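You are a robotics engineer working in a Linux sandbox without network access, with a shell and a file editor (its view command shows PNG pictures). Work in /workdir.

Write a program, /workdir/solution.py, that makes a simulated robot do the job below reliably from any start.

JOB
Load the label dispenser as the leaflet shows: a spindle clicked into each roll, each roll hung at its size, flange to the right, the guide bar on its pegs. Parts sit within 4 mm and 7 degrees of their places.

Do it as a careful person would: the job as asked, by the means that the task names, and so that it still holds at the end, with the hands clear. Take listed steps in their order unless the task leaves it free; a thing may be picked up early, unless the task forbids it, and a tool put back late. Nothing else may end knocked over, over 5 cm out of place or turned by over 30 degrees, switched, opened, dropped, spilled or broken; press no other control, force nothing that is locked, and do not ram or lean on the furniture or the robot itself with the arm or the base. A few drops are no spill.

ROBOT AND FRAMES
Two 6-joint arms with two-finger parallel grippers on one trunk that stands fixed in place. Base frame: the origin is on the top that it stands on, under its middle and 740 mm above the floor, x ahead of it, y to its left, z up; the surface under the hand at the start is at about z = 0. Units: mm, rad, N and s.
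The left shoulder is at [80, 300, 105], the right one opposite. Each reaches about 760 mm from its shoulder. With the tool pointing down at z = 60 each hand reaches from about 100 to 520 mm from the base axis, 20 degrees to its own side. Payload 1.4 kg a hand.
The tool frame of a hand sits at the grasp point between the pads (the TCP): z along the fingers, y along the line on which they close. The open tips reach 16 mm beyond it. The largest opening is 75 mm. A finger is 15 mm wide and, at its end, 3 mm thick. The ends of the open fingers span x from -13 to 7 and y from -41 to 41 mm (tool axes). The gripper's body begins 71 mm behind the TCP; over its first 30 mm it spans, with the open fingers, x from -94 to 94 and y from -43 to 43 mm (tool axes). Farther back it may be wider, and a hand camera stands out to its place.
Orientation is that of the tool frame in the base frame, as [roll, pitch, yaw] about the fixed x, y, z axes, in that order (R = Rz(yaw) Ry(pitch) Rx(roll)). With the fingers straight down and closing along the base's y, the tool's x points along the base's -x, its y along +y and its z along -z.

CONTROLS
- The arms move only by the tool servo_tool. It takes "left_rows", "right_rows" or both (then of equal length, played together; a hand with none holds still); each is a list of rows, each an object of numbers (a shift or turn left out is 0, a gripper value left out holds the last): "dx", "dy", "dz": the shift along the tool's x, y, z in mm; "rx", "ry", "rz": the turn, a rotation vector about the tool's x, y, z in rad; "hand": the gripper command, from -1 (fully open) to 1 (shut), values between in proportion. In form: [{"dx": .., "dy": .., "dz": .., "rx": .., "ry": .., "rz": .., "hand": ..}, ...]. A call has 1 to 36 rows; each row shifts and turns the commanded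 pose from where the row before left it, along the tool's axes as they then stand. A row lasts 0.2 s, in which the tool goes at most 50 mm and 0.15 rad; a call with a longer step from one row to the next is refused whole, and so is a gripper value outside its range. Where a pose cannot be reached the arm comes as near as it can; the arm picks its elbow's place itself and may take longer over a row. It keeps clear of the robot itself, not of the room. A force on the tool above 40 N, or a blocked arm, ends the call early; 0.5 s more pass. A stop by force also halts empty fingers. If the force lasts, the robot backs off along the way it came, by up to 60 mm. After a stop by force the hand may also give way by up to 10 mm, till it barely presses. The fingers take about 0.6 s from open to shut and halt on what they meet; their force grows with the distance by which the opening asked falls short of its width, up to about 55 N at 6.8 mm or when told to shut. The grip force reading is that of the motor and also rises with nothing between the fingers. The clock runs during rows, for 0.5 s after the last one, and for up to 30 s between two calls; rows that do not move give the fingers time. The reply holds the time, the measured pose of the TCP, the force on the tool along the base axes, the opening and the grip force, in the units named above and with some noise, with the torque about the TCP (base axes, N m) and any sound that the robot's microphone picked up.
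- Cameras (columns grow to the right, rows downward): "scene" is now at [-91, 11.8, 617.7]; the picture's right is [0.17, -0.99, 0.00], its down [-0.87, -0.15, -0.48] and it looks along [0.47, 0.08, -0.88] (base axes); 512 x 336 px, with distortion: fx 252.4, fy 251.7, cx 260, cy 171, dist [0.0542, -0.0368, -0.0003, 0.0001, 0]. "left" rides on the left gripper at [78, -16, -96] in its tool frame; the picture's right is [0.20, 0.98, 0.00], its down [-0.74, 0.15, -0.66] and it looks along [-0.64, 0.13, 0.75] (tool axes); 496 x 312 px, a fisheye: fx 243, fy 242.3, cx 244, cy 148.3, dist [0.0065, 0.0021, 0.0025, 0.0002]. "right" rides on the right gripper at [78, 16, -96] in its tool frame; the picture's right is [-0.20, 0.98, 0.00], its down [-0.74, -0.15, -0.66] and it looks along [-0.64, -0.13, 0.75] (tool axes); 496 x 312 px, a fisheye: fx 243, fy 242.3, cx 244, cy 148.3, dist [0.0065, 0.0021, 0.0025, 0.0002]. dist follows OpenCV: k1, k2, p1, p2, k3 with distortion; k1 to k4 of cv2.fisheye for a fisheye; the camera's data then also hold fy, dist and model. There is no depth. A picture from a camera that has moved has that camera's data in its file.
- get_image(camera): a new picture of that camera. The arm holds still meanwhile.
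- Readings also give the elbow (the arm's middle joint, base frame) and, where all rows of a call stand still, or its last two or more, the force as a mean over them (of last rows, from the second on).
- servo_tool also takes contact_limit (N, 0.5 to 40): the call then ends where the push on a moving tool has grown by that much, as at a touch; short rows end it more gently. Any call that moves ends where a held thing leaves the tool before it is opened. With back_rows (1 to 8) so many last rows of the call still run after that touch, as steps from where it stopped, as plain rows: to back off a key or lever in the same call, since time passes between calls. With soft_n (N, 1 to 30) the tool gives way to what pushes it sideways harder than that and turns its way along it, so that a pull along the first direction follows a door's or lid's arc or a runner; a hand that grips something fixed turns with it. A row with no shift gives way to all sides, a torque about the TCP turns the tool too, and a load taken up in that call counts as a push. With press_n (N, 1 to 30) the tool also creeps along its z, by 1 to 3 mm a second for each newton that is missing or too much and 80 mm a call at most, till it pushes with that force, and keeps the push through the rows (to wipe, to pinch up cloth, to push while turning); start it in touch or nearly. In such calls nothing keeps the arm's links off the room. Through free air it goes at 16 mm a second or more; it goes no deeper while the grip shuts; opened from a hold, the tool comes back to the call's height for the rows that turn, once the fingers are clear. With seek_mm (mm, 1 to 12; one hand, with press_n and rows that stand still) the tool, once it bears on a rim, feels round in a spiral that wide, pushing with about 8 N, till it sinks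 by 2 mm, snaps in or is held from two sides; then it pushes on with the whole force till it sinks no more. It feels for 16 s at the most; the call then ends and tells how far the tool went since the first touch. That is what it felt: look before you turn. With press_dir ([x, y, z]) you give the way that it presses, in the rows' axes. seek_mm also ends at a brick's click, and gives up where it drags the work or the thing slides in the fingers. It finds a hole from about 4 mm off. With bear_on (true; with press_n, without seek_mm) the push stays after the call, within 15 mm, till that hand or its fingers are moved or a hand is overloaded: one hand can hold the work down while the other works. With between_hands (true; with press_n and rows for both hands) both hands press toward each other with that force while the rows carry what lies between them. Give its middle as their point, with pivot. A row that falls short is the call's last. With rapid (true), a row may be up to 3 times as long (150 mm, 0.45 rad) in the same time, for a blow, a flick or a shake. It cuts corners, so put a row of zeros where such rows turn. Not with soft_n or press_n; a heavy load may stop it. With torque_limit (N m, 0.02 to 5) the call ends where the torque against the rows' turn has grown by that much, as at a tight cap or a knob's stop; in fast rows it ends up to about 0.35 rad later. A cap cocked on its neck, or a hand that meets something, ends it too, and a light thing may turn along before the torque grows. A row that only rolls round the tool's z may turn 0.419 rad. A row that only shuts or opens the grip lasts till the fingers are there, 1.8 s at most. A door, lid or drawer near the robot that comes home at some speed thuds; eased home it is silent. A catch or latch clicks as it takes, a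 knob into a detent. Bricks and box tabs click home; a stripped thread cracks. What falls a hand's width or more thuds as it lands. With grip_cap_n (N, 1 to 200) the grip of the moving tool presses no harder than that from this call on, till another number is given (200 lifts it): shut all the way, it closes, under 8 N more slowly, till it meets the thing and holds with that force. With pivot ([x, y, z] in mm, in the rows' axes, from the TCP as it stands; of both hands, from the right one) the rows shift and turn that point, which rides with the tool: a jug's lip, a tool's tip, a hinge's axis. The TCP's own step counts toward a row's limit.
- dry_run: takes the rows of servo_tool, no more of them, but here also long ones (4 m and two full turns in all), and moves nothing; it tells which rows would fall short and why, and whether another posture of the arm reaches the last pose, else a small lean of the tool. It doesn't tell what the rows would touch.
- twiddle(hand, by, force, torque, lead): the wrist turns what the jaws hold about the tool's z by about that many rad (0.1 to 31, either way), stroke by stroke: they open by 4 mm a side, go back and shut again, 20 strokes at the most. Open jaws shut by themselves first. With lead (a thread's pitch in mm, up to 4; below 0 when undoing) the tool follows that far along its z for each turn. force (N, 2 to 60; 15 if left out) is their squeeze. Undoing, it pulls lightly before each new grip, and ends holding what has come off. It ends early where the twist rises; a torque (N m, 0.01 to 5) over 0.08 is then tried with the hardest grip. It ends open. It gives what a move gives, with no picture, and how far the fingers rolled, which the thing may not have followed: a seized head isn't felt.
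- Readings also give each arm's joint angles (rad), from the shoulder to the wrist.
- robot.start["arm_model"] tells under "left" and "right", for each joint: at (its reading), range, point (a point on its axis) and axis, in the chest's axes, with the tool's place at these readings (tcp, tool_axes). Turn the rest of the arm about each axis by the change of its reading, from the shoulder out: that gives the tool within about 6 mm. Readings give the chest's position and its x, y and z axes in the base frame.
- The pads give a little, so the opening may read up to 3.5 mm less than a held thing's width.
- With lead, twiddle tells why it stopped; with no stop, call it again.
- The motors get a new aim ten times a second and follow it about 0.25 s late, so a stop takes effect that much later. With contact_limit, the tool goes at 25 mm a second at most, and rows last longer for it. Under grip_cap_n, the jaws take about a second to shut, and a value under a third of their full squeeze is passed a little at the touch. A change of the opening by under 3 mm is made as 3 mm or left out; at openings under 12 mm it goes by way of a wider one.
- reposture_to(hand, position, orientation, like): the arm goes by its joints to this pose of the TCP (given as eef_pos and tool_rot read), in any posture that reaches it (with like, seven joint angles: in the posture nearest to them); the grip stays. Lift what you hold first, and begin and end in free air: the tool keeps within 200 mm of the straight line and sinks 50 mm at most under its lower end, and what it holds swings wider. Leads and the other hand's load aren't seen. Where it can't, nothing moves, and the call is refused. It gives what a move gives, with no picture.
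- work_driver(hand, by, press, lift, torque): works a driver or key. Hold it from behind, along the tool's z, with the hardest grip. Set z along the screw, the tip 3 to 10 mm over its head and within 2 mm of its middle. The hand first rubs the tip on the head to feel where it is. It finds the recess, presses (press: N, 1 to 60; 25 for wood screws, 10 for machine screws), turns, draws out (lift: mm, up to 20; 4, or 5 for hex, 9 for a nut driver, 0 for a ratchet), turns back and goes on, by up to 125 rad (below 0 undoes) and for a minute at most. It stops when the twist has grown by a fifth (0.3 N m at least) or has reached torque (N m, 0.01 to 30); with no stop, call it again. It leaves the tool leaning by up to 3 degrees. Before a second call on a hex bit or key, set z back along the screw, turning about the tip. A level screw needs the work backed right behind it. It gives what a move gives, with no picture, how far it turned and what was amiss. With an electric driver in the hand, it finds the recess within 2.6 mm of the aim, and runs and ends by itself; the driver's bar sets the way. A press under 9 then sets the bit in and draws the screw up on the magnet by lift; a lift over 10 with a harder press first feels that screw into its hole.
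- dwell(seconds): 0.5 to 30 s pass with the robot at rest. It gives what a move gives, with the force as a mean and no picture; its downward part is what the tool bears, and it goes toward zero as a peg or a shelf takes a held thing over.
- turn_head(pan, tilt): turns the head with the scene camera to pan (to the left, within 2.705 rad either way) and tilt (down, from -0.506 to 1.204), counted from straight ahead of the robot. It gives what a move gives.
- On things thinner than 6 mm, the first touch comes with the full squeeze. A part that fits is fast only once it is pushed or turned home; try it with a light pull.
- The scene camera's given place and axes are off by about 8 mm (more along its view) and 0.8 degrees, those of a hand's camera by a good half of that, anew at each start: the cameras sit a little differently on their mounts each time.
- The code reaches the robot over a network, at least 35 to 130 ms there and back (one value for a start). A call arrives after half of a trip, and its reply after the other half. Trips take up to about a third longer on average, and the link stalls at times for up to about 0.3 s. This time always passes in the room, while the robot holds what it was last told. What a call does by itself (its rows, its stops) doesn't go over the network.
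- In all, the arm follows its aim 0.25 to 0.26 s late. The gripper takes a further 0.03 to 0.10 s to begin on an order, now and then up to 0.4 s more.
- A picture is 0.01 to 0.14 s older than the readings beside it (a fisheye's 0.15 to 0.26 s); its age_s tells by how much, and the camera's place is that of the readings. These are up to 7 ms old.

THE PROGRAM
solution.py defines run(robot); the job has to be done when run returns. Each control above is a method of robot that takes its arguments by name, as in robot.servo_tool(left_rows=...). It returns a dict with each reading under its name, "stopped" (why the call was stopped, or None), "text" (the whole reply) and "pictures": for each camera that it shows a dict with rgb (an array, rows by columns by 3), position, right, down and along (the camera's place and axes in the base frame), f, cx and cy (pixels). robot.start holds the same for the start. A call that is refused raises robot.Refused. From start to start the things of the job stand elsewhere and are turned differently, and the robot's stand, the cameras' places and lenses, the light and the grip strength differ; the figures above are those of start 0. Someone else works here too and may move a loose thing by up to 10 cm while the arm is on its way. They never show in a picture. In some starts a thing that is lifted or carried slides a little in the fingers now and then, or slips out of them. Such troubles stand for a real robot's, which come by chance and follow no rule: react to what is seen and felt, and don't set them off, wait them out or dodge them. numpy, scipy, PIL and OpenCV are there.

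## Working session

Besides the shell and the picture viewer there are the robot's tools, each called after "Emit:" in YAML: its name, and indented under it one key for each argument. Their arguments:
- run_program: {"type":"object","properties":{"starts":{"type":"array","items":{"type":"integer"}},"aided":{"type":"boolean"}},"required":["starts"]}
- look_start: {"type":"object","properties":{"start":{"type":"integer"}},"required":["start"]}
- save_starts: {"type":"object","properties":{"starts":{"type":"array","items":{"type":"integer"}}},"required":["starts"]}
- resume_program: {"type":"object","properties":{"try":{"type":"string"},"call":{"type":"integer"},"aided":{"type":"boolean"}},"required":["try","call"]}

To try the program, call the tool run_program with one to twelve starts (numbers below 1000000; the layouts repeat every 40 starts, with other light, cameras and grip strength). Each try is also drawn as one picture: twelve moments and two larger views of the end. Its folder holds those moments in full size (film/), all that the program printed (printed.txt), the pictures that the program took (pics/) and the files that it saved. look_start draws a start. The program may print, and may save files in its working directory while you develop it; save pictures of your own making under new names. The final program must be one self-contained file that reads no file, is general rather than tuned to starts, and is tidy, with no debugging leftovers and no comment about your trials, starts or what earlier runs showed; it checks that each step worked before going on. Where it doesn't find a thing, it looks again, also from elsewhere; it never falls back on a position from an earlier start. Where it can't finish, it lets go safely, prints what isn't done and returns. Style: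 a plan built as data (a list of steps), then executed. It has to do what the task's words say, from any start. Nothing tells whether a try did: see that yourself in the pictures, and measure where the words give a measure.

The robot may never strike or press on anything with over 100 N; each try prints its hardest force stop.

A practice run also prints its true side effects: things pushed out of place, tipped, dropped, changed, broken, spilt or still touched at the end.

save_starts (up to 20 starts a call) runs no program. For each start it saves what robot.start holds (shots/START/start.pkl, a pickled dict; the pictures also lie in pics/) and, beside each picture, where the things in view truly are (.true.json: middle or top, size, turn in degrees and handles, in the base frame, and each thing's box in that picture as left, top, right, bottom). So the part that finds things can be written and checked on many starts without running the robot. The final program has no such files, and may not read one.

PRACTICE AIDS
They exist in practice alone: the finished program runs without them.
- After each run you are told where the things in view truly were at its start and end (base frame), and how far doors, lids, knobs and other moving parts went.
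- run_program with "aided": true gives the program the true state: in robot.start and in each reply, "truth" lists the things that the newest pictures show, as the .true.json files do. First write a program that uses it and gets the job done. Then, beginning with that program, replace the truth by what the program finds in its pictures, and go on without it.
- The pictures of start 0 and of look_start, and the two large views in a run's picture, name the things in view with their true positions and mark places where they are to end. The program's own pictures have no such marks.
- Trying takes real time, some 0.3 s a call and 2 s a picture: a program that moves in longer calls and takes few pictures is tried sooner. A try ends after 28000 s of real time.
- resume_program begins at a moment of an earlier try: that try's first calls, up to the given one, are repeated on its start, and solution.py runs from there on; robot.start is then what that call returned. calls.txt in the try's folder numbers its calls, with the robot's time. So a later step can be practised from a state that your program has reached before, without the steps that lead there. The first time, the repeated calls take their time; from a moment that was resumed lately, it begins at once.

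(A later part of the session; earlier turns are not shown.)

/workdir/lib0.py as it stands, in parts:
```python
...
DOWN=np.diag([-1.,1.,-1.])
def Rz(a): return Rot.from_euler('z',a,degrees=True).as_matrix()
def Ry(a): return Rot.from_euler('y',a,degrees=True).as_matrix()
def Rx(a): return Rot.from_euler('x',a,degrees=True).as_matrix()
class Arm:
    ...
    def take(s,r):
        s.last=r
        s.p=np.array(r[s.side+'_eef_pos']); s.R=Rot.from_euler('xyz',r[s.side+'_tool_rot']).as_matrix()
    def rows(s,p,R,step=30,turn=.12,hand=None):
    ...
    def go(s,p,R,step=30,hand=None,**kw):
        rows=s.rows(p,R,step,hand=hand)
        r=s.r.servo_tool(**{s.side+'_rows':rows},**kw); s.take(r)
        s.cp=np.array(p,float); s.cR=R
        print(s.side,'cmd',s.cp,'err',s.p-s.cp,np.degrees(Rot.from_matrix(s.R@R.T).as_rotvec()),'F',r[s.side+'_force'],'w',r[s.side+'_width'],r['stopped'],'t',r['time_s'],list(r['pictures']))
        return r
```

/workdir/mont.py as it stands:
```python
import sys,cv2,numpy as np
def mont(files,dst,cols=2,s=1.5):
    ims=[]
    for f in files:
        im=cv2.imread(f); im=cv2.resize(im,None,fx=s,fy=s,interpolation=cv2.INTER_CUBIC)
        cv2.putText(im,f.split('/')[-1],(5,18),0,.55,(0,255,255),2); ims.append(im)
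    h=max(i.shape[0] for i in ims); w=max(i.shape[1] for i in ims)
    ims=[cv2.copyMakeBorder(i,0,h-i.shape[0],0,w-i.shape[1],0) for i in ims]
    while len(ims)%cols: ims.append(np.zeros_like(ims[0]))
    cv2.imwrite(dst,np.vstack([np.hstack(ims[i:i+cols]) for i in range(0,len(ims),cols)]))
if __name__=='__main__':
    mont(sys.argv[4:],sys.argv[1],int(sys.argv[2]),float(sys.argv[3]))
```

View /workdir/v/a.png

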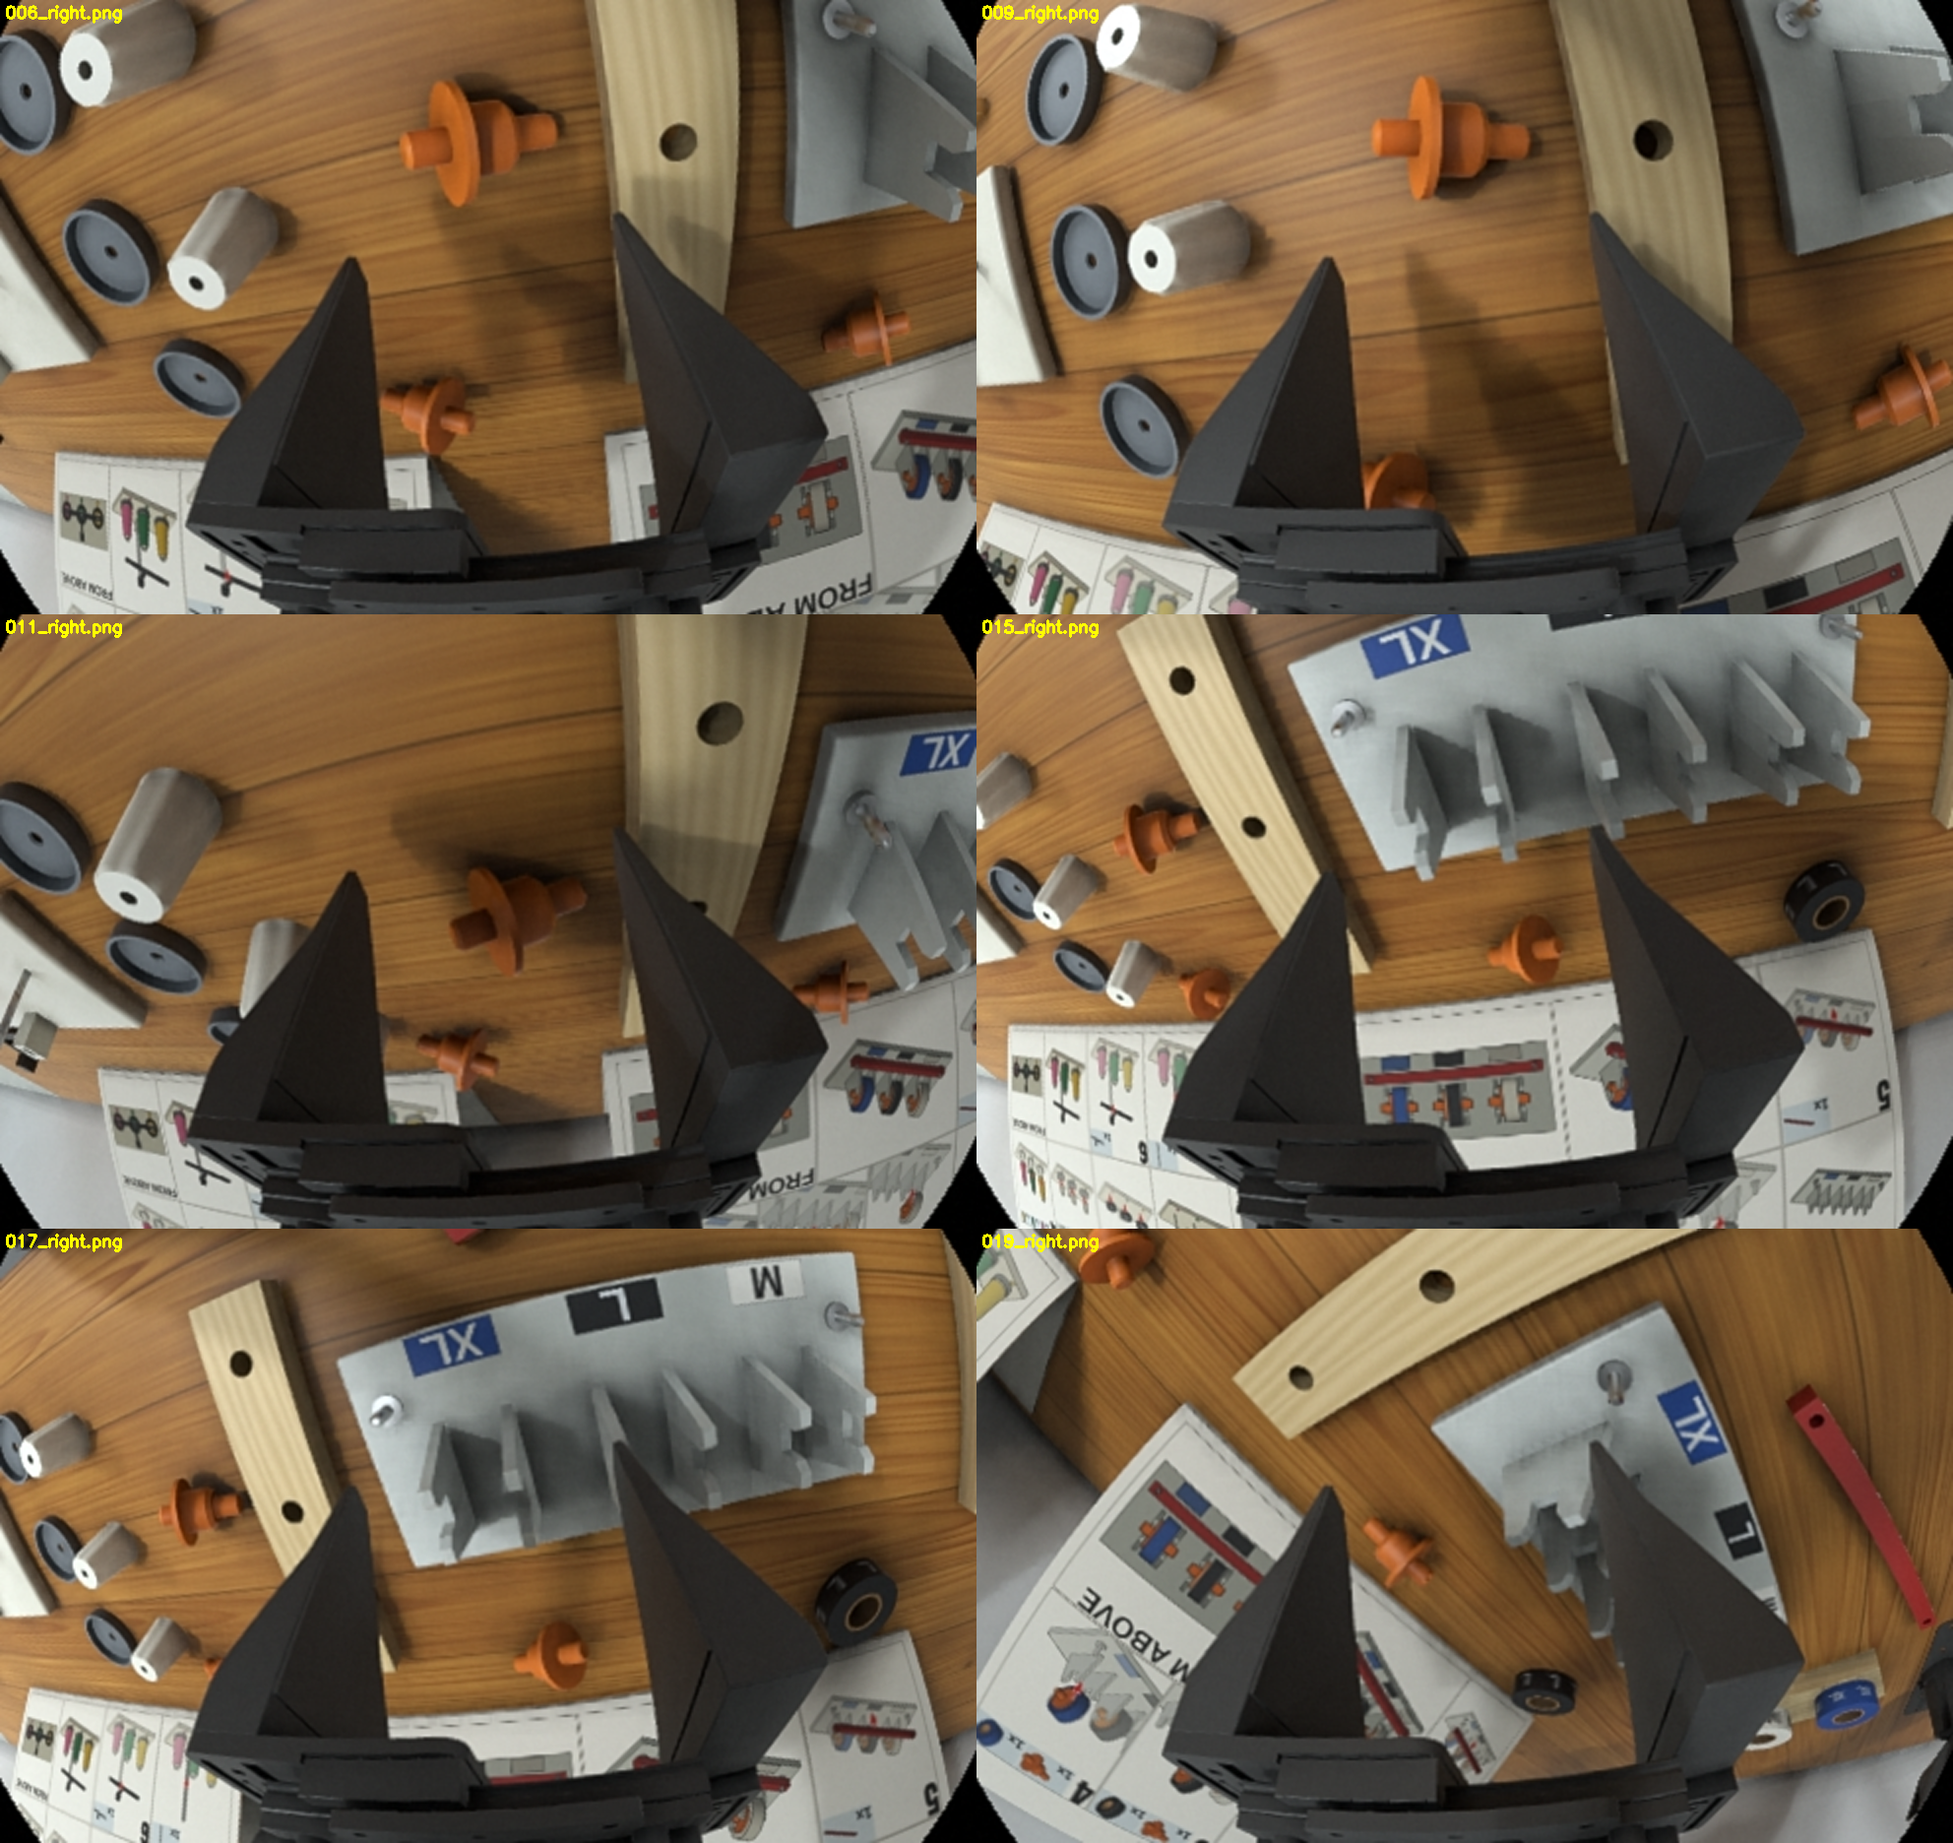

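View /workdir/v/b.png

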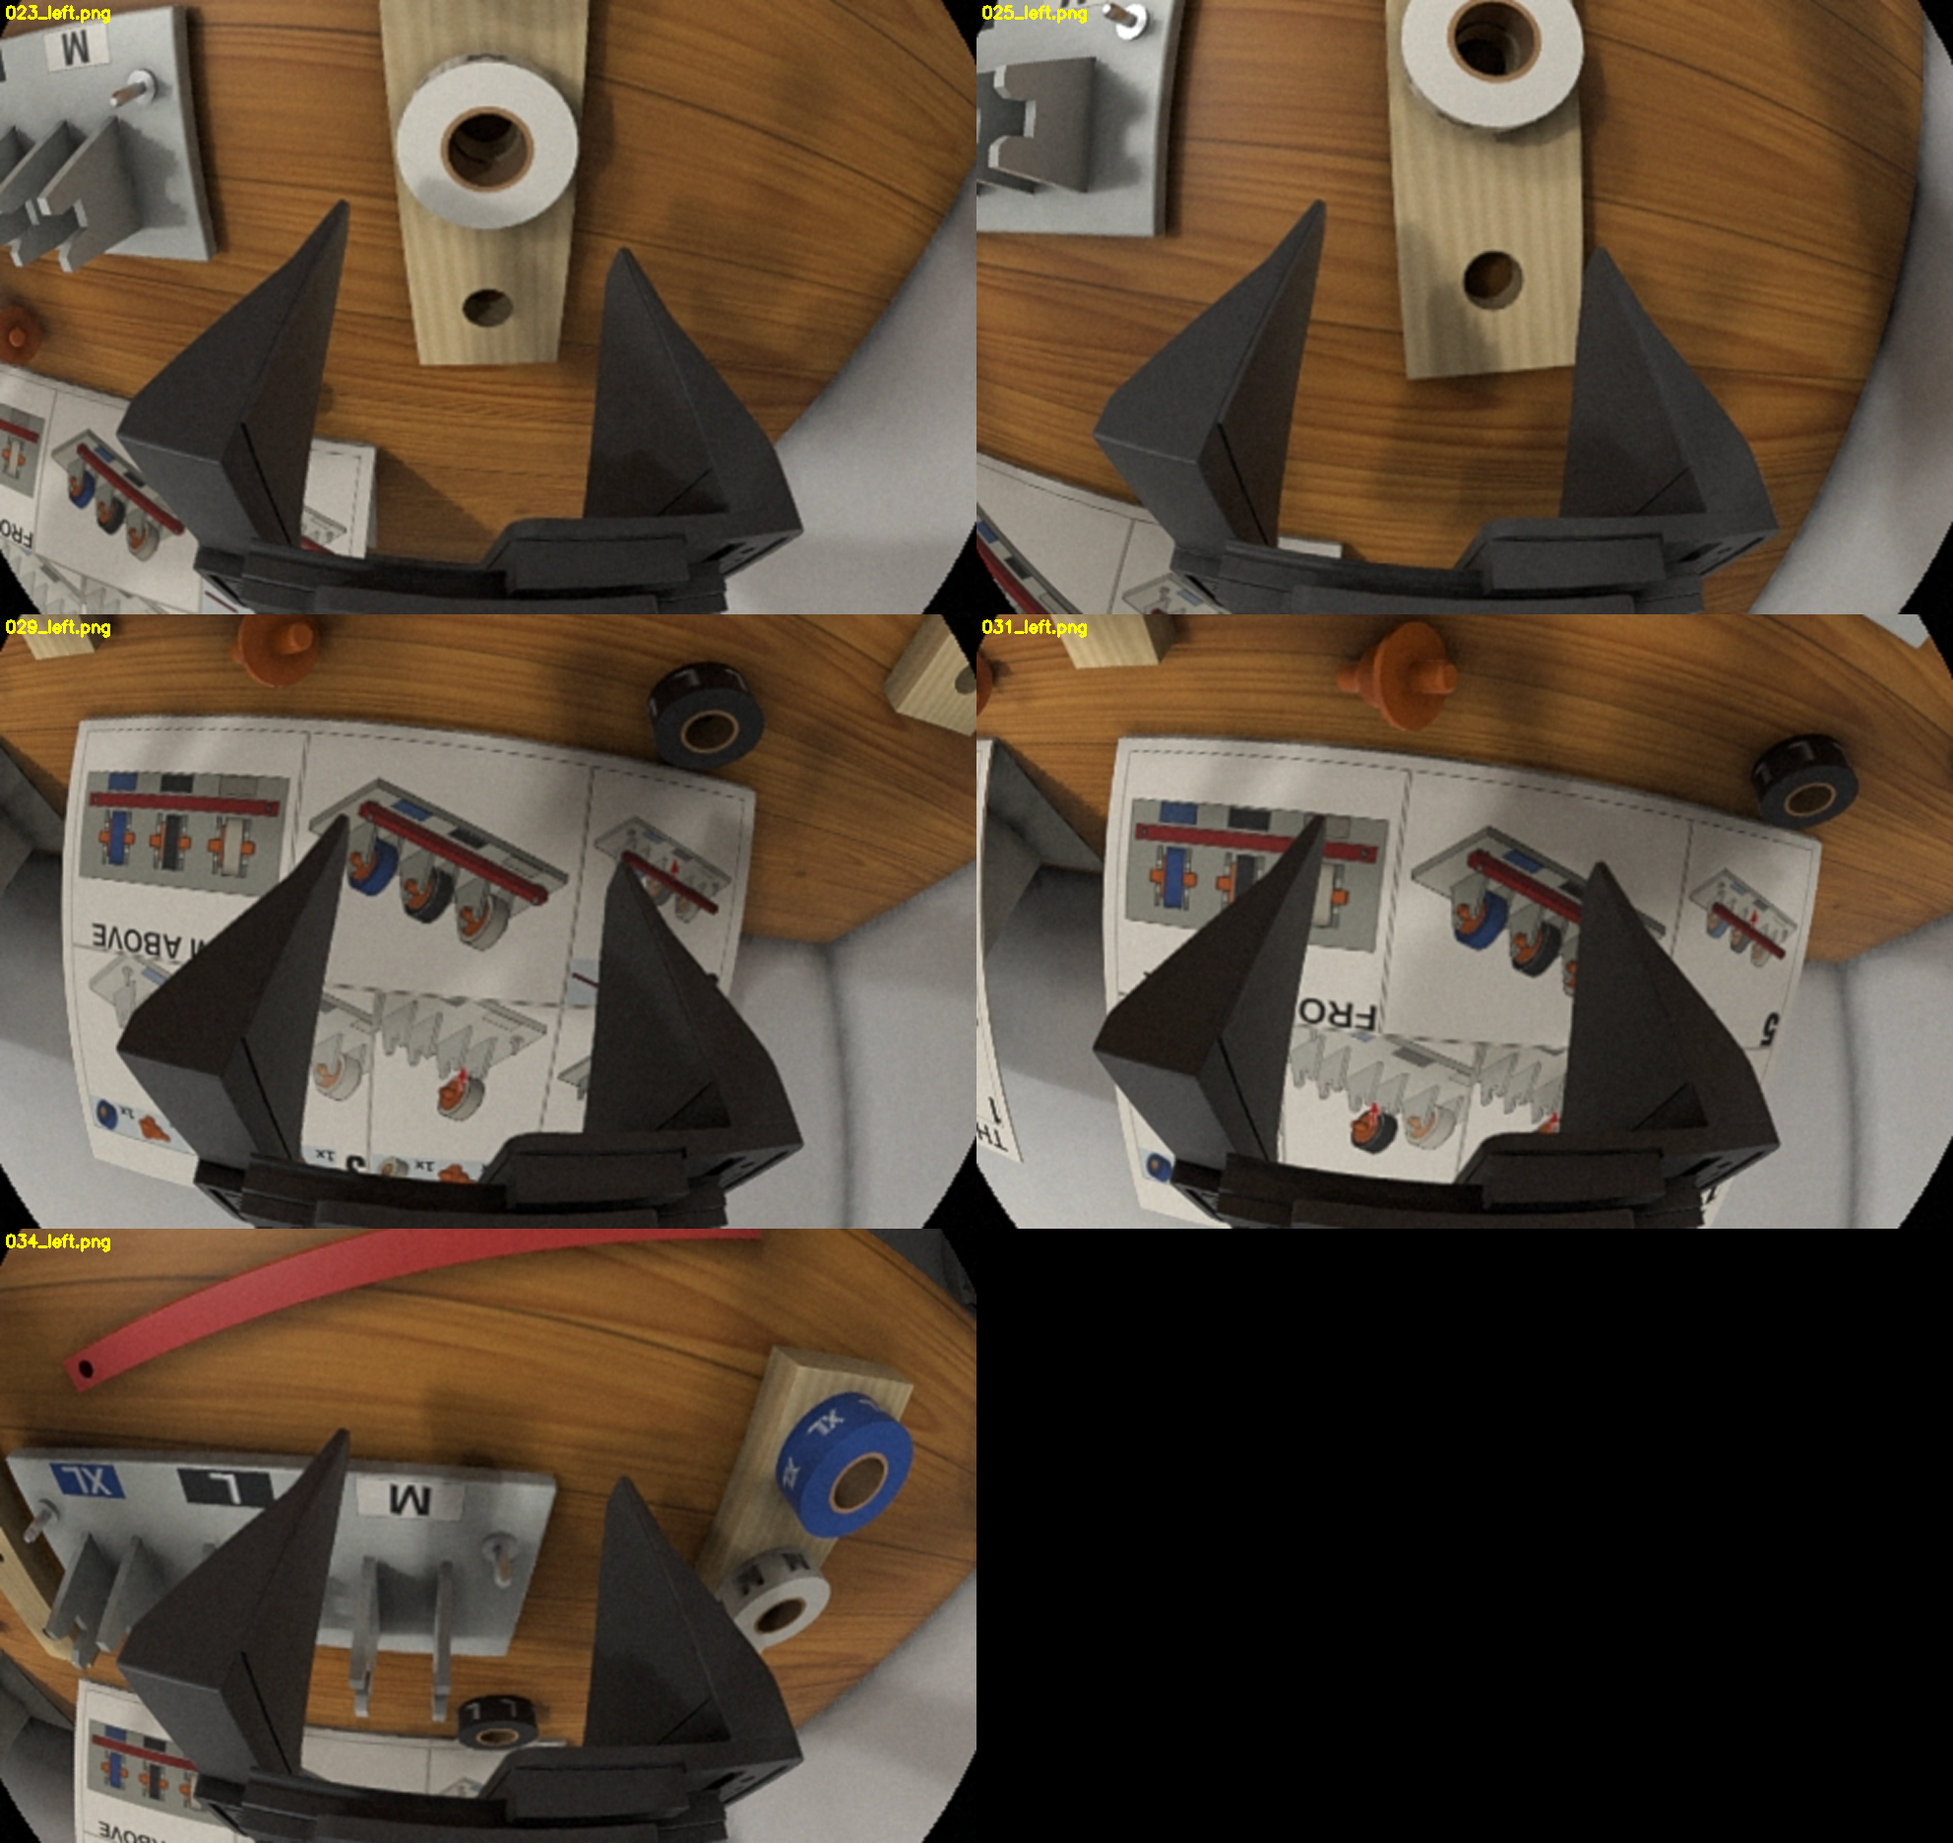

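View /workdir/runs/004_start0/film.png

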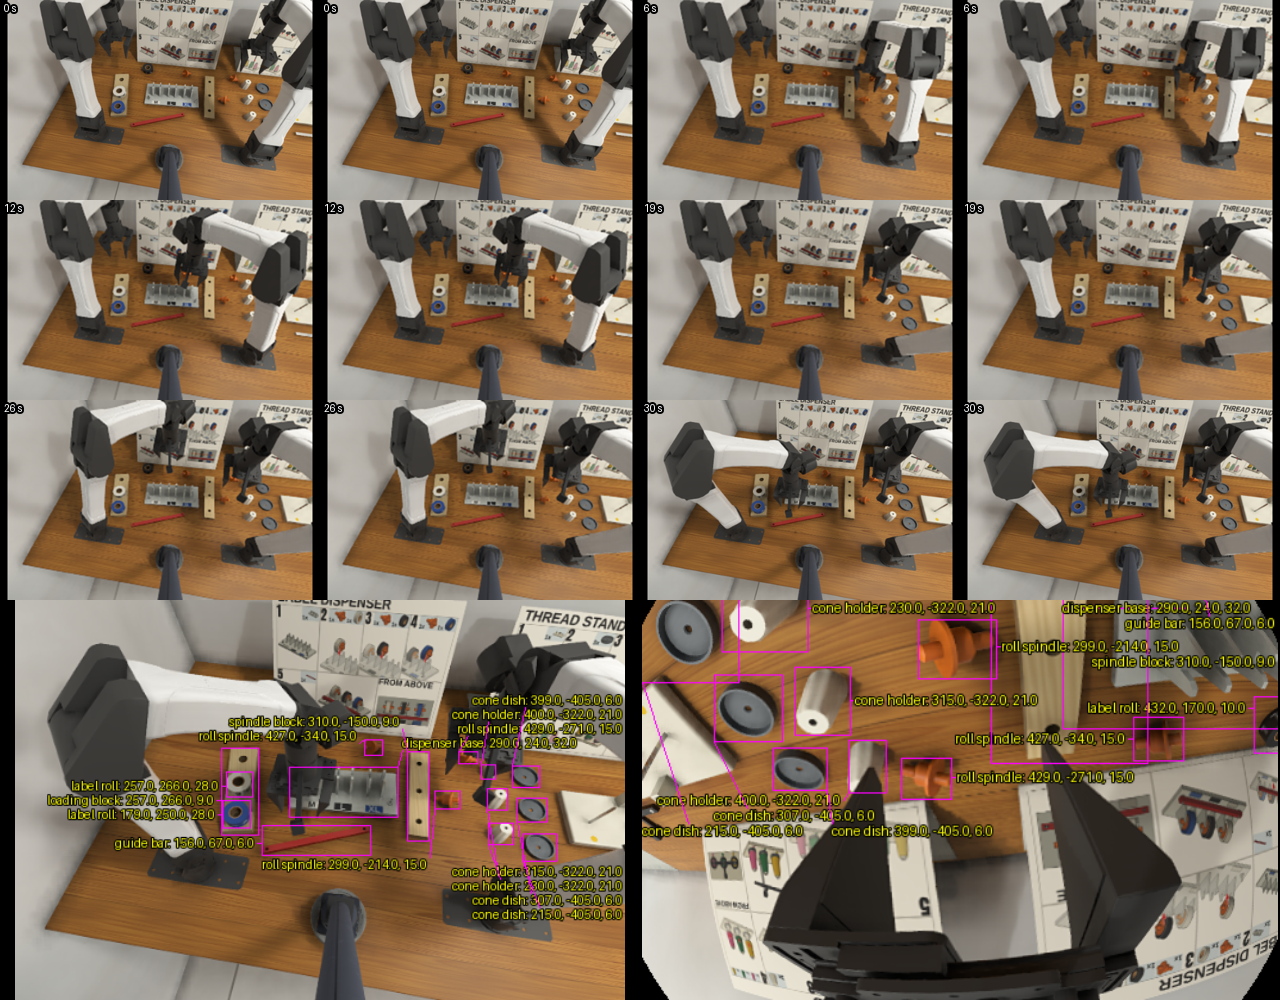

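```bash
cd /workdir; cat > k1.py <<'E'
import pickle,numpy as np
from scipy.spatial.transform import Rotation as Rot
np.set_printoptions(precision=3, suppress=True, linewidth=160)
def zero(m,ref):
    at=np.array(m['at']); P=np.array(m['point']); A=np.array(m['axis']); t=np.array(m['tcp']); X=np.array(m['tool_axes'])
    R=np.eye(3); p=np.zeros(3); out=[]
    for i in (0,1,3,4,5,6):
        out.append((R@P[i]+p,R@A[i]))
        r=Rot.from_rotvec(A[i]/np.linalg.norm(A[i])*(ref[i]-at[i])).as_matrix()
        p=p+R@(P[i]-r@P[i]); R=R@r
    return out,R@t+p,R@X.T
for s in (0,1,2,17):
    d=pickle.load(open(f'shots/{s}/start.pkl','rb'))
    for side in ('left','right'):
        o,t,X=zero(d['arm_model'][side],[0,0,0,np.pi/2,0,np.pi/2,0])
        print(s,side,d['chest position'],[list(a.round(1)) for a,b in o].__repr__().replace('np.float64',''),t)
        if s==0: print(np.array([b for a,b in o]),X)
for s in range(8):
    d=pickle.load(open(f'shots/{s}/start.pkl','rb'))
    for side in ('left','right'):
        c=d['pictures'][side]; R=Rot.from_euler('xyz',d[side+'_tool_rot']).as_matrix(); p=np.array(d[side+'_eef_pos'])
        print(s,side,R.T@(c['position']-p),R.T@c['right'],R.T@c['along'],c['f'],c['fy'],c['cx'],c['cy'],c['dist'],c['rgb'].shape)
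    c=d['pictures']['scene']; print(c['position'],d['head pan, tilt'],c['f'],c['cx'],c['cy'],c['dist'])
E
python3 k1.py
```

```text
0 left [0.2, 0.2, 104.8] [[(60.0), (300.0), (-40.9)], [(80.0), (300.0), (0.0)], [(80.0), (299.9), (264.0)], [(325.0), (300.0), (324.0)], [(399.0), (300.0), (363.5)], [(434.3), (299.9), (324.0)]] [565.298 299.992 279.98 ]
[[ 0.  0. -1.]
 [ 0.  1.  0.]
 [ 0.  1. -0.]
 [ 0.  1. -0.]
 [ 0. -0.  1.]
 [-1.  0.  0.]] [[-0.  0.  1.]
 [-0.  1. -0.]
 [-1. -0. -0.]]
0 right [0.2, 0.2, 104.8] [[(60.0), (-300.0), (-40.9)], [(80.0), (-300.0), (0.0)], [(80.0), (-300.0), (264.1)], [(325.0), (-300.0), (324.0)], [(399.0), (-300.0), (363.6)], [(434.3), (-300.0), (324.0)]] [ 565.299 -299.98   280.085]
[[ 0.  0.  1.]
 [-0.  1.  0.]
 [-0.  1.  0.]
 [-0.  1.  0.]
 [ 0. -0. -1.]
 [ 1. -0.  0.]] [[ 0.  0.  1.]
 [-0.  1. -0.]
 [-1. -0.  0.]]
1 left [-0.1, -0.1, 104.8] [[(60.0), (300.0), (-40.9)], [(80.0), (300.0), (-0.0)], [(80.0), (300.0), (264.0)], [(325.0), (299.9), (324.1)], [(399.1), (300.0), (363.5)], [(434.3), (300.0), (324.0)]] [565.362 299.941 279.971]
1 right [-0.1, -0.1, 104.8] [[(60.0), (-300.0), (-40.9)], [(80.0), (-300.0), (0.0)], [(80.0), (-299.9), (264.0)], [(325.0), (-300.0), (324.1)], [(399.1), (-300.1), (363.5)], [(434.4), (-300.1), (324.0)]] [ 565.381 -300.091  280.   ]
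2 left [-0.0, -0.1, 105.0] [[(60.0), (300.0), (-40.9)], [(80.0), (300.0), (0.0)], [(79.9), (300.0), (264.0)], [(324.9), (300.0), (324.1)], [(399.0), (300.0), (363.6)], [(434.2), (300.0), (324.1)]] [565.301 300.01  280.197]
2 right [-0.0, -0.1, 105.0] [[(60.0), (-300.0), (-40.9)], [(80.0), (-300.0), (0.0)], [(80.0), (-300.0), (264.0)], [(325.0), (-299.9), (324.0)], [(399.0), (-300.1), (363.5)], [(434.3), (-300.1), (324.0)]] [ 565.266 -299.994  280.018]
17 left [0.1, 0.1, 104.9] [[(60.0), (300.0), (-40.9)], [(80.0), (300.0), (0.0)], [(80.0), (300.0), (264.1)], [(324.9), (300.0), (324.0)], [(398.9), (300.0), (363.6)], [(434.2), (300.0), (324.1)]] [565.186 299.994 280.046]
17 right [0.1, 0.1, 104.9] [[(60.0), (-300.0), (-40.9)], [(80.0), (-300.0), (0.0)], [(80.0), (-300.0), (264.0)], [(325.0), (-300.0), (324.0)], [(399.0), (-300.0), (363.5)], [(434.3), (-300.0), (324.0)]] [ 565.283 -300.017  279.886]
0 left [ 78.122 -16.114 -96.718] [0.202 0.979 0.   ] [-0.642  0.133  0.755] 243.0 242.3 244.0 148.3 [0.006 0.002 0.003 0.   ] (312, 496, 3)
0 right [ 78.079  16.606 -96.324] [-0.203  0.979 -0.   ] [-0.643 -0.133  0.754] 243.0 242.3 244.0 148.3 [0.006 0.002 0.003 0.   ] (312, 496, 3)
[-91.   11.8 617.7] [0.169, 1.072] 252.4 260.0 171.0 [ 0.054 -0.037 -0.     0.     0.   ]
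1 left [ 78.147 -16.463 -97.063] [0.205 0.979 0.001] [-0.643  0.134  0.754] 243.0 242.3 244.0 148.3 [0.006 0.002 0.003 0.   ] (312, 496, 3)
1 right [ 78.671  16.418 -96.479] [-0.202  0.979  0.001] [-0.643 -0.133  0.754] 243.0 242.3 244.0 148.3 [0.006 0.002 0.003 0.   ] (312, 496, 3)
[-87.4  36.2 629.6] [0.463, 0.915] 233.1 260.0 171.0 [ 0.054 -0.037 -0.     0.     0.   ]
2 left [ 78.487 -16.273 -96.654] [0.204 0.979 0.001] [-0.644  0.133  0.753] 243.0 242.3 244.0 148.3 [0.006 0.002 0.003 0.   ] (312, 496, 3)
2 right [ 78.295  16.664 -96.085] [-0.202  0.979  0.001] [-0.644 -0.133  0.753] 243.0 242.3 244.0 148.3 [0.006 0.002 0.003 0.   ] (312, 496, 3)
[-95.6  29.4 618.4] [0.429, 1.061] 262.2 260.0 171.0 [ 0.054 -0.037 -0.     0.     0.   ]
3 left [ 78.287 -16.369 -96.538] [ 0.202  0.979 -0.   ] [-0.643  0.133  0.754] 243.0 242.3 244.0 148.3 [0.006 0.002 0.003 0.   ] (312, 496, 3)
3 right [ 79.888  16.782 -95.293] [-0.203  0.979 -0.   ] [-0.644 -0.133  0.753] 243.0 242.3 244.0 148.3 [0.006 0.002 0.003 0.   ] (312, 496, 3)
[-99.8  10.2 610.3] [0.168, 1.183] 252.1 260.0 171.0 [ 0.054 -0.037 -0.     0.     0.   ]
4 left [ 78.019 -16.211 -96.724] [ 0.201  0.98  -0.001] [-0.642  0.133  0.755] 243.0 242.3 244.0 148.3 [0.006 0.002 0.003 0.   ] (312, 496, 3)
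4 right [ 77.804  15.662 -96.29 ] [-0.204  0.979  0.001] [-0.642 -0.135  0.755] 243.0 242.3 244.0 148.3 [0.006 0.002 0.003 0.   ] (312, 496, 3)
[-88.7  17.4 620.9] [0.239, 1.026] 258.9 260.0 171.0 [ 0.054 -0.037 -0.     0.     0.   ]
5 left [ 78.373 -16.319 -96.586] [0.203 0.979 0.001] [-0.643  0.133  0.754] 243.0 242.3 244.0 148.3 [0.006 0.002 0.003 0.   ] (312, 496, 3)
5 right [ 78.697  16.309 -96.475] [-0.203  0.979  0.003] [-0.643 -0.136  0.754] 243.0 242.3 244.0 148.3 [0.006 0.002 0.003 0.   ] (312, 496, 3)
[-89.8   6.9 618.1] [0.098, 1.066] 228.5 260.0 171.0 [ 0.054 -0.037 -0.     0.     0.   ]
6 left [ 78.754 -16.189 -96.594] [ 0.201  0.98  -0.002] [-0.643  0.134  0.755] 243.0 242.3 244.0 148.3 [0.006 0.002 0.003 0.   ] (312, 496, 3)
6 right [ 78.309  16.459 -96.253] [-0.203  0.979 -0.001] [-0.641 -0.132  0.756] 243.0 242.3 244.0 148.3 [0.006 0.002 0.003 0.   ] (312, 496, 3)
[-82.5   7.7 625.7] [0.099, 0.963] 250.6 260.0 171.0 [ 0.054 -0.037 -0.     0.     0.   ]
7 left [ 78.267 -16.269 -97.024] [ 0.203  0.979 -0.001] [-0.644  0.134  0.753] 243.0 242.3 244.0 148.3 [0.006 0.002 0.003 0.   ] (312, 496, 3)
7 right [ 78.267  17.019 -96.432] [-0.204  0.979 -0.001] [-0.644 -0.134  0.753] 243.0 242.3 244.0 148.3 [0.006 0.002 0.003 0.   ] (312, 496, 3)
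[-93.9  11.1 615.1] [0.166, 1.112] 236.4 260.0 171.0 [ 0.054 -0.037 -0.     0.     0.   ]
```

```bash
cd /workdir; cat > kin.py <<'E'
LIMITS=np.array([[-2.58,3.01],[-1.535,2.059],[0.035,3.054],[-1.535,1.535],[0.035,3.106],[-2.059,2.059]])
SIGN={'left':-1,'right':1}
def rx(a): c,s=np.cos(a),np.sin(a); return np.array([[1,0,0],[0,c,-s],[0,s,c]])
def ry(a): c,s=np.cos(a),np.sin(a); return np.array([[c,0,s],[0,1,0],[-s,0,c]])
def rz(a): c,s=np.cos(a),np.sin(a); return np.array([[c,-s,0],[s,c,0],[0,0,1]])
FL=ry(np.pi/2)
def fk(side,q,full=False):
    s=SIGN[side]; R=rz(s*q[0]); p=np.array([60,-300.*s,105])+R@[20,0,0]; pts=[p]
    R=R@ry(q[1]); p=p+R@[0,0,264]; pts.append(p)
    R=R@ry(q[2]-np.pi/2); p=p+R@[245,0,60]; pts.append(p)
    R=R@ry(q[3]); p=p+R@[74,0,0]; pts.append(p)
    R=R@rz(-s*(q[4]-np.pi/2))@rx(s*q[5]); p=p+R@[166.3,0,-44]
    return (p,R@FL,pts) if full else (p,R@FL)
def ik(side,p,R):
    s=SIGN[side]; w=np.array(p,float)-44*R[:,0]-166.3*R[:,2]-[60,-300.*s,105]
    yaw=np.arctan2(w[1],w[0]); M=rz(-yaw)@R@FL.T
    psi=np.arcsin(np.clip(M[1,0],-1,1)); phi=np.arctan2(-M[2,0],M[0,0]); roll=np.arctan2(-M[1,2],M[1,1])
    u=np.hypot(w[0],w[1])-20-74*np.cos(phi); v=w[2]+74*np.sin(phi)
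    a,b=264,np.hypot(245,60); d=np.hypot(u,v)
    if d>=a+b or d<=abs(a-b): return None
    q1=np.arctan2(u,v)-np.arccos((a*a+d*d-b*b)/(2*a*d))
    q2=np.pi-np.arccos((a*a+b*b-d*d)/(2*a*b))+np.arctan2(60,245)
    return np.array([s*yaw,q1,q2,phi-(q1+q2-np.pi/2),np.pi/2-s*psi,s*roll])
def margin(side,p,R):
    q=ik(side,p,R)
    if q is None: return -1
    return min((q-LIMITS[:,0]).min(),(LIMITS[:,1]-q).min(),q[2]-0.45)
E
cat lib0.py kin.py > t.py; cat >> t.py <<'E'
for s in range(4):
    d=pickle.load(open(f'shots/{s}/start.pkl','rb'))
    for side in ('left','right'):
        q=np.delete(d[side+'_joint angles'],2); p,R=fk(side,q); Rr=Rot.from_euler('xyz',d[side+'_tool_rot']).as_matrix()
        print(p-d[side+'_eef_pos'],np.degrees(Rot.from_matrix(R@Rr.T).as_rotvec()),ik(side,p,R)-q)
q=np.array([.5,.3,1.5,.7,1.0,.8])
for side in ('left','right'): print(ik(side,*fk(side,q)))
print(fk('right',[0.246, 0.29,1.518, 1.339, 1.56, 0.244]))
E
python3 t.py
cat > e2.py <<'E'
def run(robot):
    rng=np.random.default_rng(0); log=[]
    A={s:Arm(robot,s) for s in ('left','right')}
    D=np.array([t['centre'] for t in robot.start['truth'] if t['name']=='dispenser base'][0])
    def snap(a,cam=None):
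        r=robot.get_image(camera=cam or a.side); log.append(dict(side=a.side,pic=r['pictures'][cam or a.side],cam=cam or a.side,read={k:v for k,v in a.last.items() if k not in('pictures','truth')},cp=a.cp,cR=a.cR))
    for side,a in A.items():
        home=a.cp.copy()
        n=0
        a.go(home+[-80,0,40],Ry(-10)@DOWN)
        while n<16:
            az=np.degrees(np.arctan2(D[1]+300*SIGN[side],D[0]-60))
            R=Rz(az)@Ry(rng.uniform(-35,10))@Rx(rng.uniform(-25,25))@Rz(rng.uniform(-100,100))@DOWN
            look=R@np.array([-.45,.1*-SIGN[side],.89]); c=D+[0,0,-15]-look*rng.uniform(190,260)
            p=c-R@[78,16*SIGN[side],-96]
            if p[2]<105 or margin(side,p,R)<.08 or p[0]>380: continue
            q0=ik(side,a.cp,a.cR); q1=ik(side,p,R); m=int(np.abs(q1-q0).max()/.07)+3
            path=[fk(side,q0+(q1-q0)*(i+1)/m) for i in range(m)]
            if min(x[0][2] for x in path)<100 or m>34 or max(x[0][0] for x in path)>400: continue
            rows=[]
            for pp,RR in path:
                rows+=a.rows(pp,RR,45,.145); a.cp,a.cR=pp,RR
            if len(rows)>35:
                a.take(robot.servo_tool(**{side+'_rows':rows[:20]})); rows=rows[20:]
            a.take(robot.servo_tool(**{side+'_rows':rows+[{}]}))
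            print(side,n,'err',a.p-a.cp,np.degrees(Rot.from_matrix(a.R@a.cR.T).as_rotvec()),'dq',np.degrees(np.delete(a.last[side+'_joint angles'],2)-q1),a.last['stopped'])
            snap(a); n+=1
        a.go([300,-300*SIGN[side],170],Ry(-15)@DOWN)
    L,R=A['left'],A['right']
    R.go([300,-150,230],Rz(0)@Ry(-20)@DOWN)
    L.go([280,60,220],Rz(-90)@Ry(-50)@DOWN); snap(L)
    R.go([300,-100,230],Rz(90)@Ry(-20)@DOWN); snap(L); snap(R); snap(R,'scene')
    R.go([300,-100,230],Rz(0)@Ry(-20)@DOWN,hand=1); snap(L); snap(R); snap(R,'scene')
    pickle.dump(log,open('log.pkl','wb'))
E
cat lib0.py kin.py e2.py > solution.py
```

```text
[-0.32 -0.27 -0.29] [-0.01  0.14 -0.09] [ 0. -0.  0.  0.  0.  0.]
[-0.03  0.2  -0.04] [ 0.   -0.09  0.09] [-0. -0.  0.  0.  0. -0.]
[-0.06  0.05  0.29] [-0.01 -0.03  0.09] [-0. -0. -0.  0.  0. -0.]
[-0.1   0.35 -0.03] [-0.06  0.03  0.04] [-0. -0.  0. -0.  0. -0.]
[-0.2   0.06  0.03] [ 0.05 -0.03  0.02] [ 0. -0.  0.  0.  0.  0.]
[-0.14  0.05  0.02] [-0.06 -0.09  0.04] [ 0. -0. -0.  0.  0.  0.]
[ 0.2  -0.21 -0.08] [-0.01 -0.03 -0.03] [-0. -0. -0.  0.  0. -0.]
[-0.18  0.36  0.46] [ 0.01 -0.09  0.03] [ 0. -0.  0.  0.  0.  0.]
[0.5 0.3 1.5 0.7 1.  0.8]
[0.5 0.3 1.5 0.7 1.  0.8]
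(array([ 351.57, -213.98,  118.78]), array([[-1.  , -0.  , -0.01],
       [-0.  ,  1.  ,  0.01],
       [ 0.01,  0.01, -1.  ]]))
```

Emit:
run_program:
  starts: [0]
  aided: true

```text
start 0: the program ran to its end; ended at 153 s after 79 calls; force stops 0; side effects: none; picture: runs/005_start0/film.png
truly, at the start (base frame, mm): dispenser base middle [290.0, 24.0, 32.0], turned -86.0 degrees; label roll middle [257.0, 266.0, 28.0], turned -78.0 degrees; label roll middle [432.0, 170.0, 10.0], turned 10.0 degrees; label roll middle [179.0, 250.0, 28.0], turned 22.0 degrees; guide bar middle [156.0, 67.0, 6.0], turned 112.0 degrees; roll spindle middle [299.0, -214.0, 15.0], turned 105.0 degrees; roll spindle middle [429.0, -271.0, 15.0], turned -68.0 degrees; roll spindle middle [427.0, -34.0, 15.0], turned -33.0 degrees; cone holder middle [400.0, -322.0, 21.0], turned -90.0 degrees; cone holder middle [315.0, -322.0, 21.0], turned -90.0 degrees; cone dish middle [399.0, -405.0, 6.0], turned -90.0 degrees; loading block middle [257.0, 266.0, 9.0], turned -78.0 degrees; cone dish middle [307.0, -405.0, 6.0], turned -90.0 degrees; cone holder middle [230.0, -322.0, 21.0], turned -90.0 degrees; spindle block middle [310.0, -150.0, 9.0], turned -90.0 degrees; cone dish middle [215.0, -405.0, 6.0], turned -90.0 degrees
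truly, at the end (base frame, mm): dispenser base middle [290.0, 24.0, 32.0], turned -86.0 degrees; label roll middle [257.0, 266.0, 28.0], turned -78.0 degrees; label roll middle [432.0, 170.0, 10.0], turned 10.0 degrees; label roll middle [179.0, 250.0, 28.0], turned 22.0 degrees; guide bar middle [156.0, 67.0, 6.0], turned 112.0 degrees; roll spindle middle [299.0, -214.0, 15.0], turned 105.0 degrees; roll spindle middle [429.0, -271.0, 15.0], turned -68.0 degrees; roll spindle middle [427.0, -34.0, 15.0], turned -33.0 degrees; spindle block middle [310.0, -150.0, 9.0], turned -90.0 degrees; loading block middle [257.0, 266.0, 9.0], turned -78.0 degrees; cone holder middle [315.0, -322.0, 21.0], turned -90.0 degrees; cone holder middle [230.0, -322.0, 21.0], turned -90.0 degrees; cone holder middle [400.0, -322.0, 21.0], turned -90.0 degrees; label dispenser leaflet middle [579.0, 30.0, 133.0], turned -89.0 degrees; cone dish middle [307.0, -405.0, 6.0], turned -90.0 degrees; cone dish middle [215.0, -405.0, 6.0], turned -90.0 degrees
0.63 -0.21] dq [-0.23  0.67 -0.57  0.57 -0.35 -0.38] None
left 15 err [-0.59  0.72 -0.03] [-0.5   0.39  0.65] dq [-0.22 -0.27  0.3  -0.16 -0.58  0.39] None
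left cmd [300. 300. 170.] err [-0.7  0.5 -1.9] [ 0.59  0.79 -0.85] F [1.3, -1.6, -0.5] w 75.0 None t 67.3 []
right cmd [ 317.6 -295.3  164.1] err [0.1 0.6 0.4] [0.32 0.49 0.15] F [3.8, 0.6, 3.0] w 75.0 None t 68.5 []
right 0 err [ 1.09 -3.02  1.49] [ 0.07 -0.48 -0.73] dq [-0.2  -0.76  0.84 -0.56  0.42  0.55] None
right 1 err [ 0.47 -0.04 -1.47] [-0.41  0.4   0.13] dq [-0.18  0.57 -0.29  0.23 -0.19 -0.26] None
right 2 err [ 0.15  0.36 -0.6 ] [ 0.09  0.66 -0.5 ] dq [-0.28  0.36 -0.49  0.48 -0.55  0.36] None
right 3 err [-0.28 -0.85  0.22] [-0.36 -1.03 -0.22] dq [ 0.32 -0.91  1.11 -0.97  0.87  0.64] None
right 4 err [-0.14  0.71 -3.23] [-0.22  0.93  0.23] dq [-0.27  0.49 -0.13 -0.   -0.77 -0.5 ] None
right 5 err [-0.41 -0.67  0.81] [ 0.15 -0.67  0.69] dq [ 0.24 -0.87  1.17 -0.81  0.49 -0.45] None
right 6 err [ 0.27  0.04 -4.26] [-0.71  0.12  0.69] dq [ 0.1   0.84 -0.34  0.16  0.32 -0.57] None
right 7 err [ 0.83  0.94 -1.18] [-0.76  0.17 -0.29] dq [ 0.35  0.65 -0.59  0.3   0.63  0.53] None
right 8 err [-1.03 -1.61 -0.2 ] [ 0.81  0.49 -0.72] dq [-0.24 -0.66  0.61 -0.3  -0.58  0.7 ] None
right 9 err [ 0.7   0.25 -0.35] [-0.5   0.18 -0.27] dq [ 0.21  0.6  -0.46  0.29  0.39  0.32] None
right 10 err [-0.44 -1.09  0.01] [ 0.68  0.04 -0.51] dq [-0.27 -0.81  1.06 -0.88 -0.36  0.46] None
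right 11 err [-0.9  -1.21  0.41] [0.25 0.33 0.51] dq [-0.25 -0.32  0.3   0.   -0.63 -0.5 ] None
right 12 err [-0.86  0.12  0.87] [-0.1  -0.48 -0.19] dq [ 0.24 -0.47  0.33 -0.29  0.4   0.52] None
right 13 err [-0.86 -0.5   1.1 ] [0.48 0.44 0.25] dq [-0.23 -0.44  0.36 -0.2  -0.66 -0.48] None
right 14 err [ 0.15  0.17 -2.77] [-0.42  0.78  0.18] dq [-0.23  0.58 -0.24  0.14 -0.63 -0.53] None
right 15 err [-0.23 -0.24  1.17] [ 0.26 -0.39 -0.18] dq [ 0.11 -0.36  0.32 -0.2   0.26  0.33] None
right cmd [ 300. -300.  170.] err [-1.8  1.7 -1.7] [-0.2  -0.07 -0.03] F [-4.1, 0.8, -4.9] w 75.0 None t 141.0 []
right cmd [ 300. -150.  230.] err [-0.3  0.4 -1. ] [0.36 0.29 0.04] F [-2.6, -2.9, -6.6] w 75.0 None t 142.7 []
left cmd [280.  60. 220.] err [-0.5  4.4 -4. ] [0.66 0.44 0.65] F [-4.3, 2.0, -5.5] w 75.0 None t 146.1 []
right cmd [ 300. -100.  230.] err [ 0.8 -1.3 -2.9] [-0.12 -0.57 -0.91] F [-5.3, -3.3, -5.5] w 75.0 None t 149.6 []
right cmd [ 300. -100.  230.] err [-0.4  0.6 -1.1] [0.3  0.41 0.6 ] F [-2.5, -2.3, -3.9] w 0.0 None t 153.2 []
```

```bash
cd /workdir; ls runs/005_start0/pics/*.png | tail -8; python3 mont.py v/a.png 3 1.3 $(ls runs/005_start0/pics/*.png | tail -7); python3 mont.py v/b.png 4 0.9 $(ls runs/005_start0/pics/*.png | sed -n 4,19p)
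```

```text
runs/005_start0/pics/085_right.png
runs/005_start0/pics/090_left.png
runs/005_start0/pics/093_left.png
runs/005_start0/pics/094_right.png
runs/005_start0/pics/095_scene.png
runs/005_start0/pics/097_left.png
runs/005_start0/pics/098_right.png
runs/005_start0/pics/099_scene.png
```

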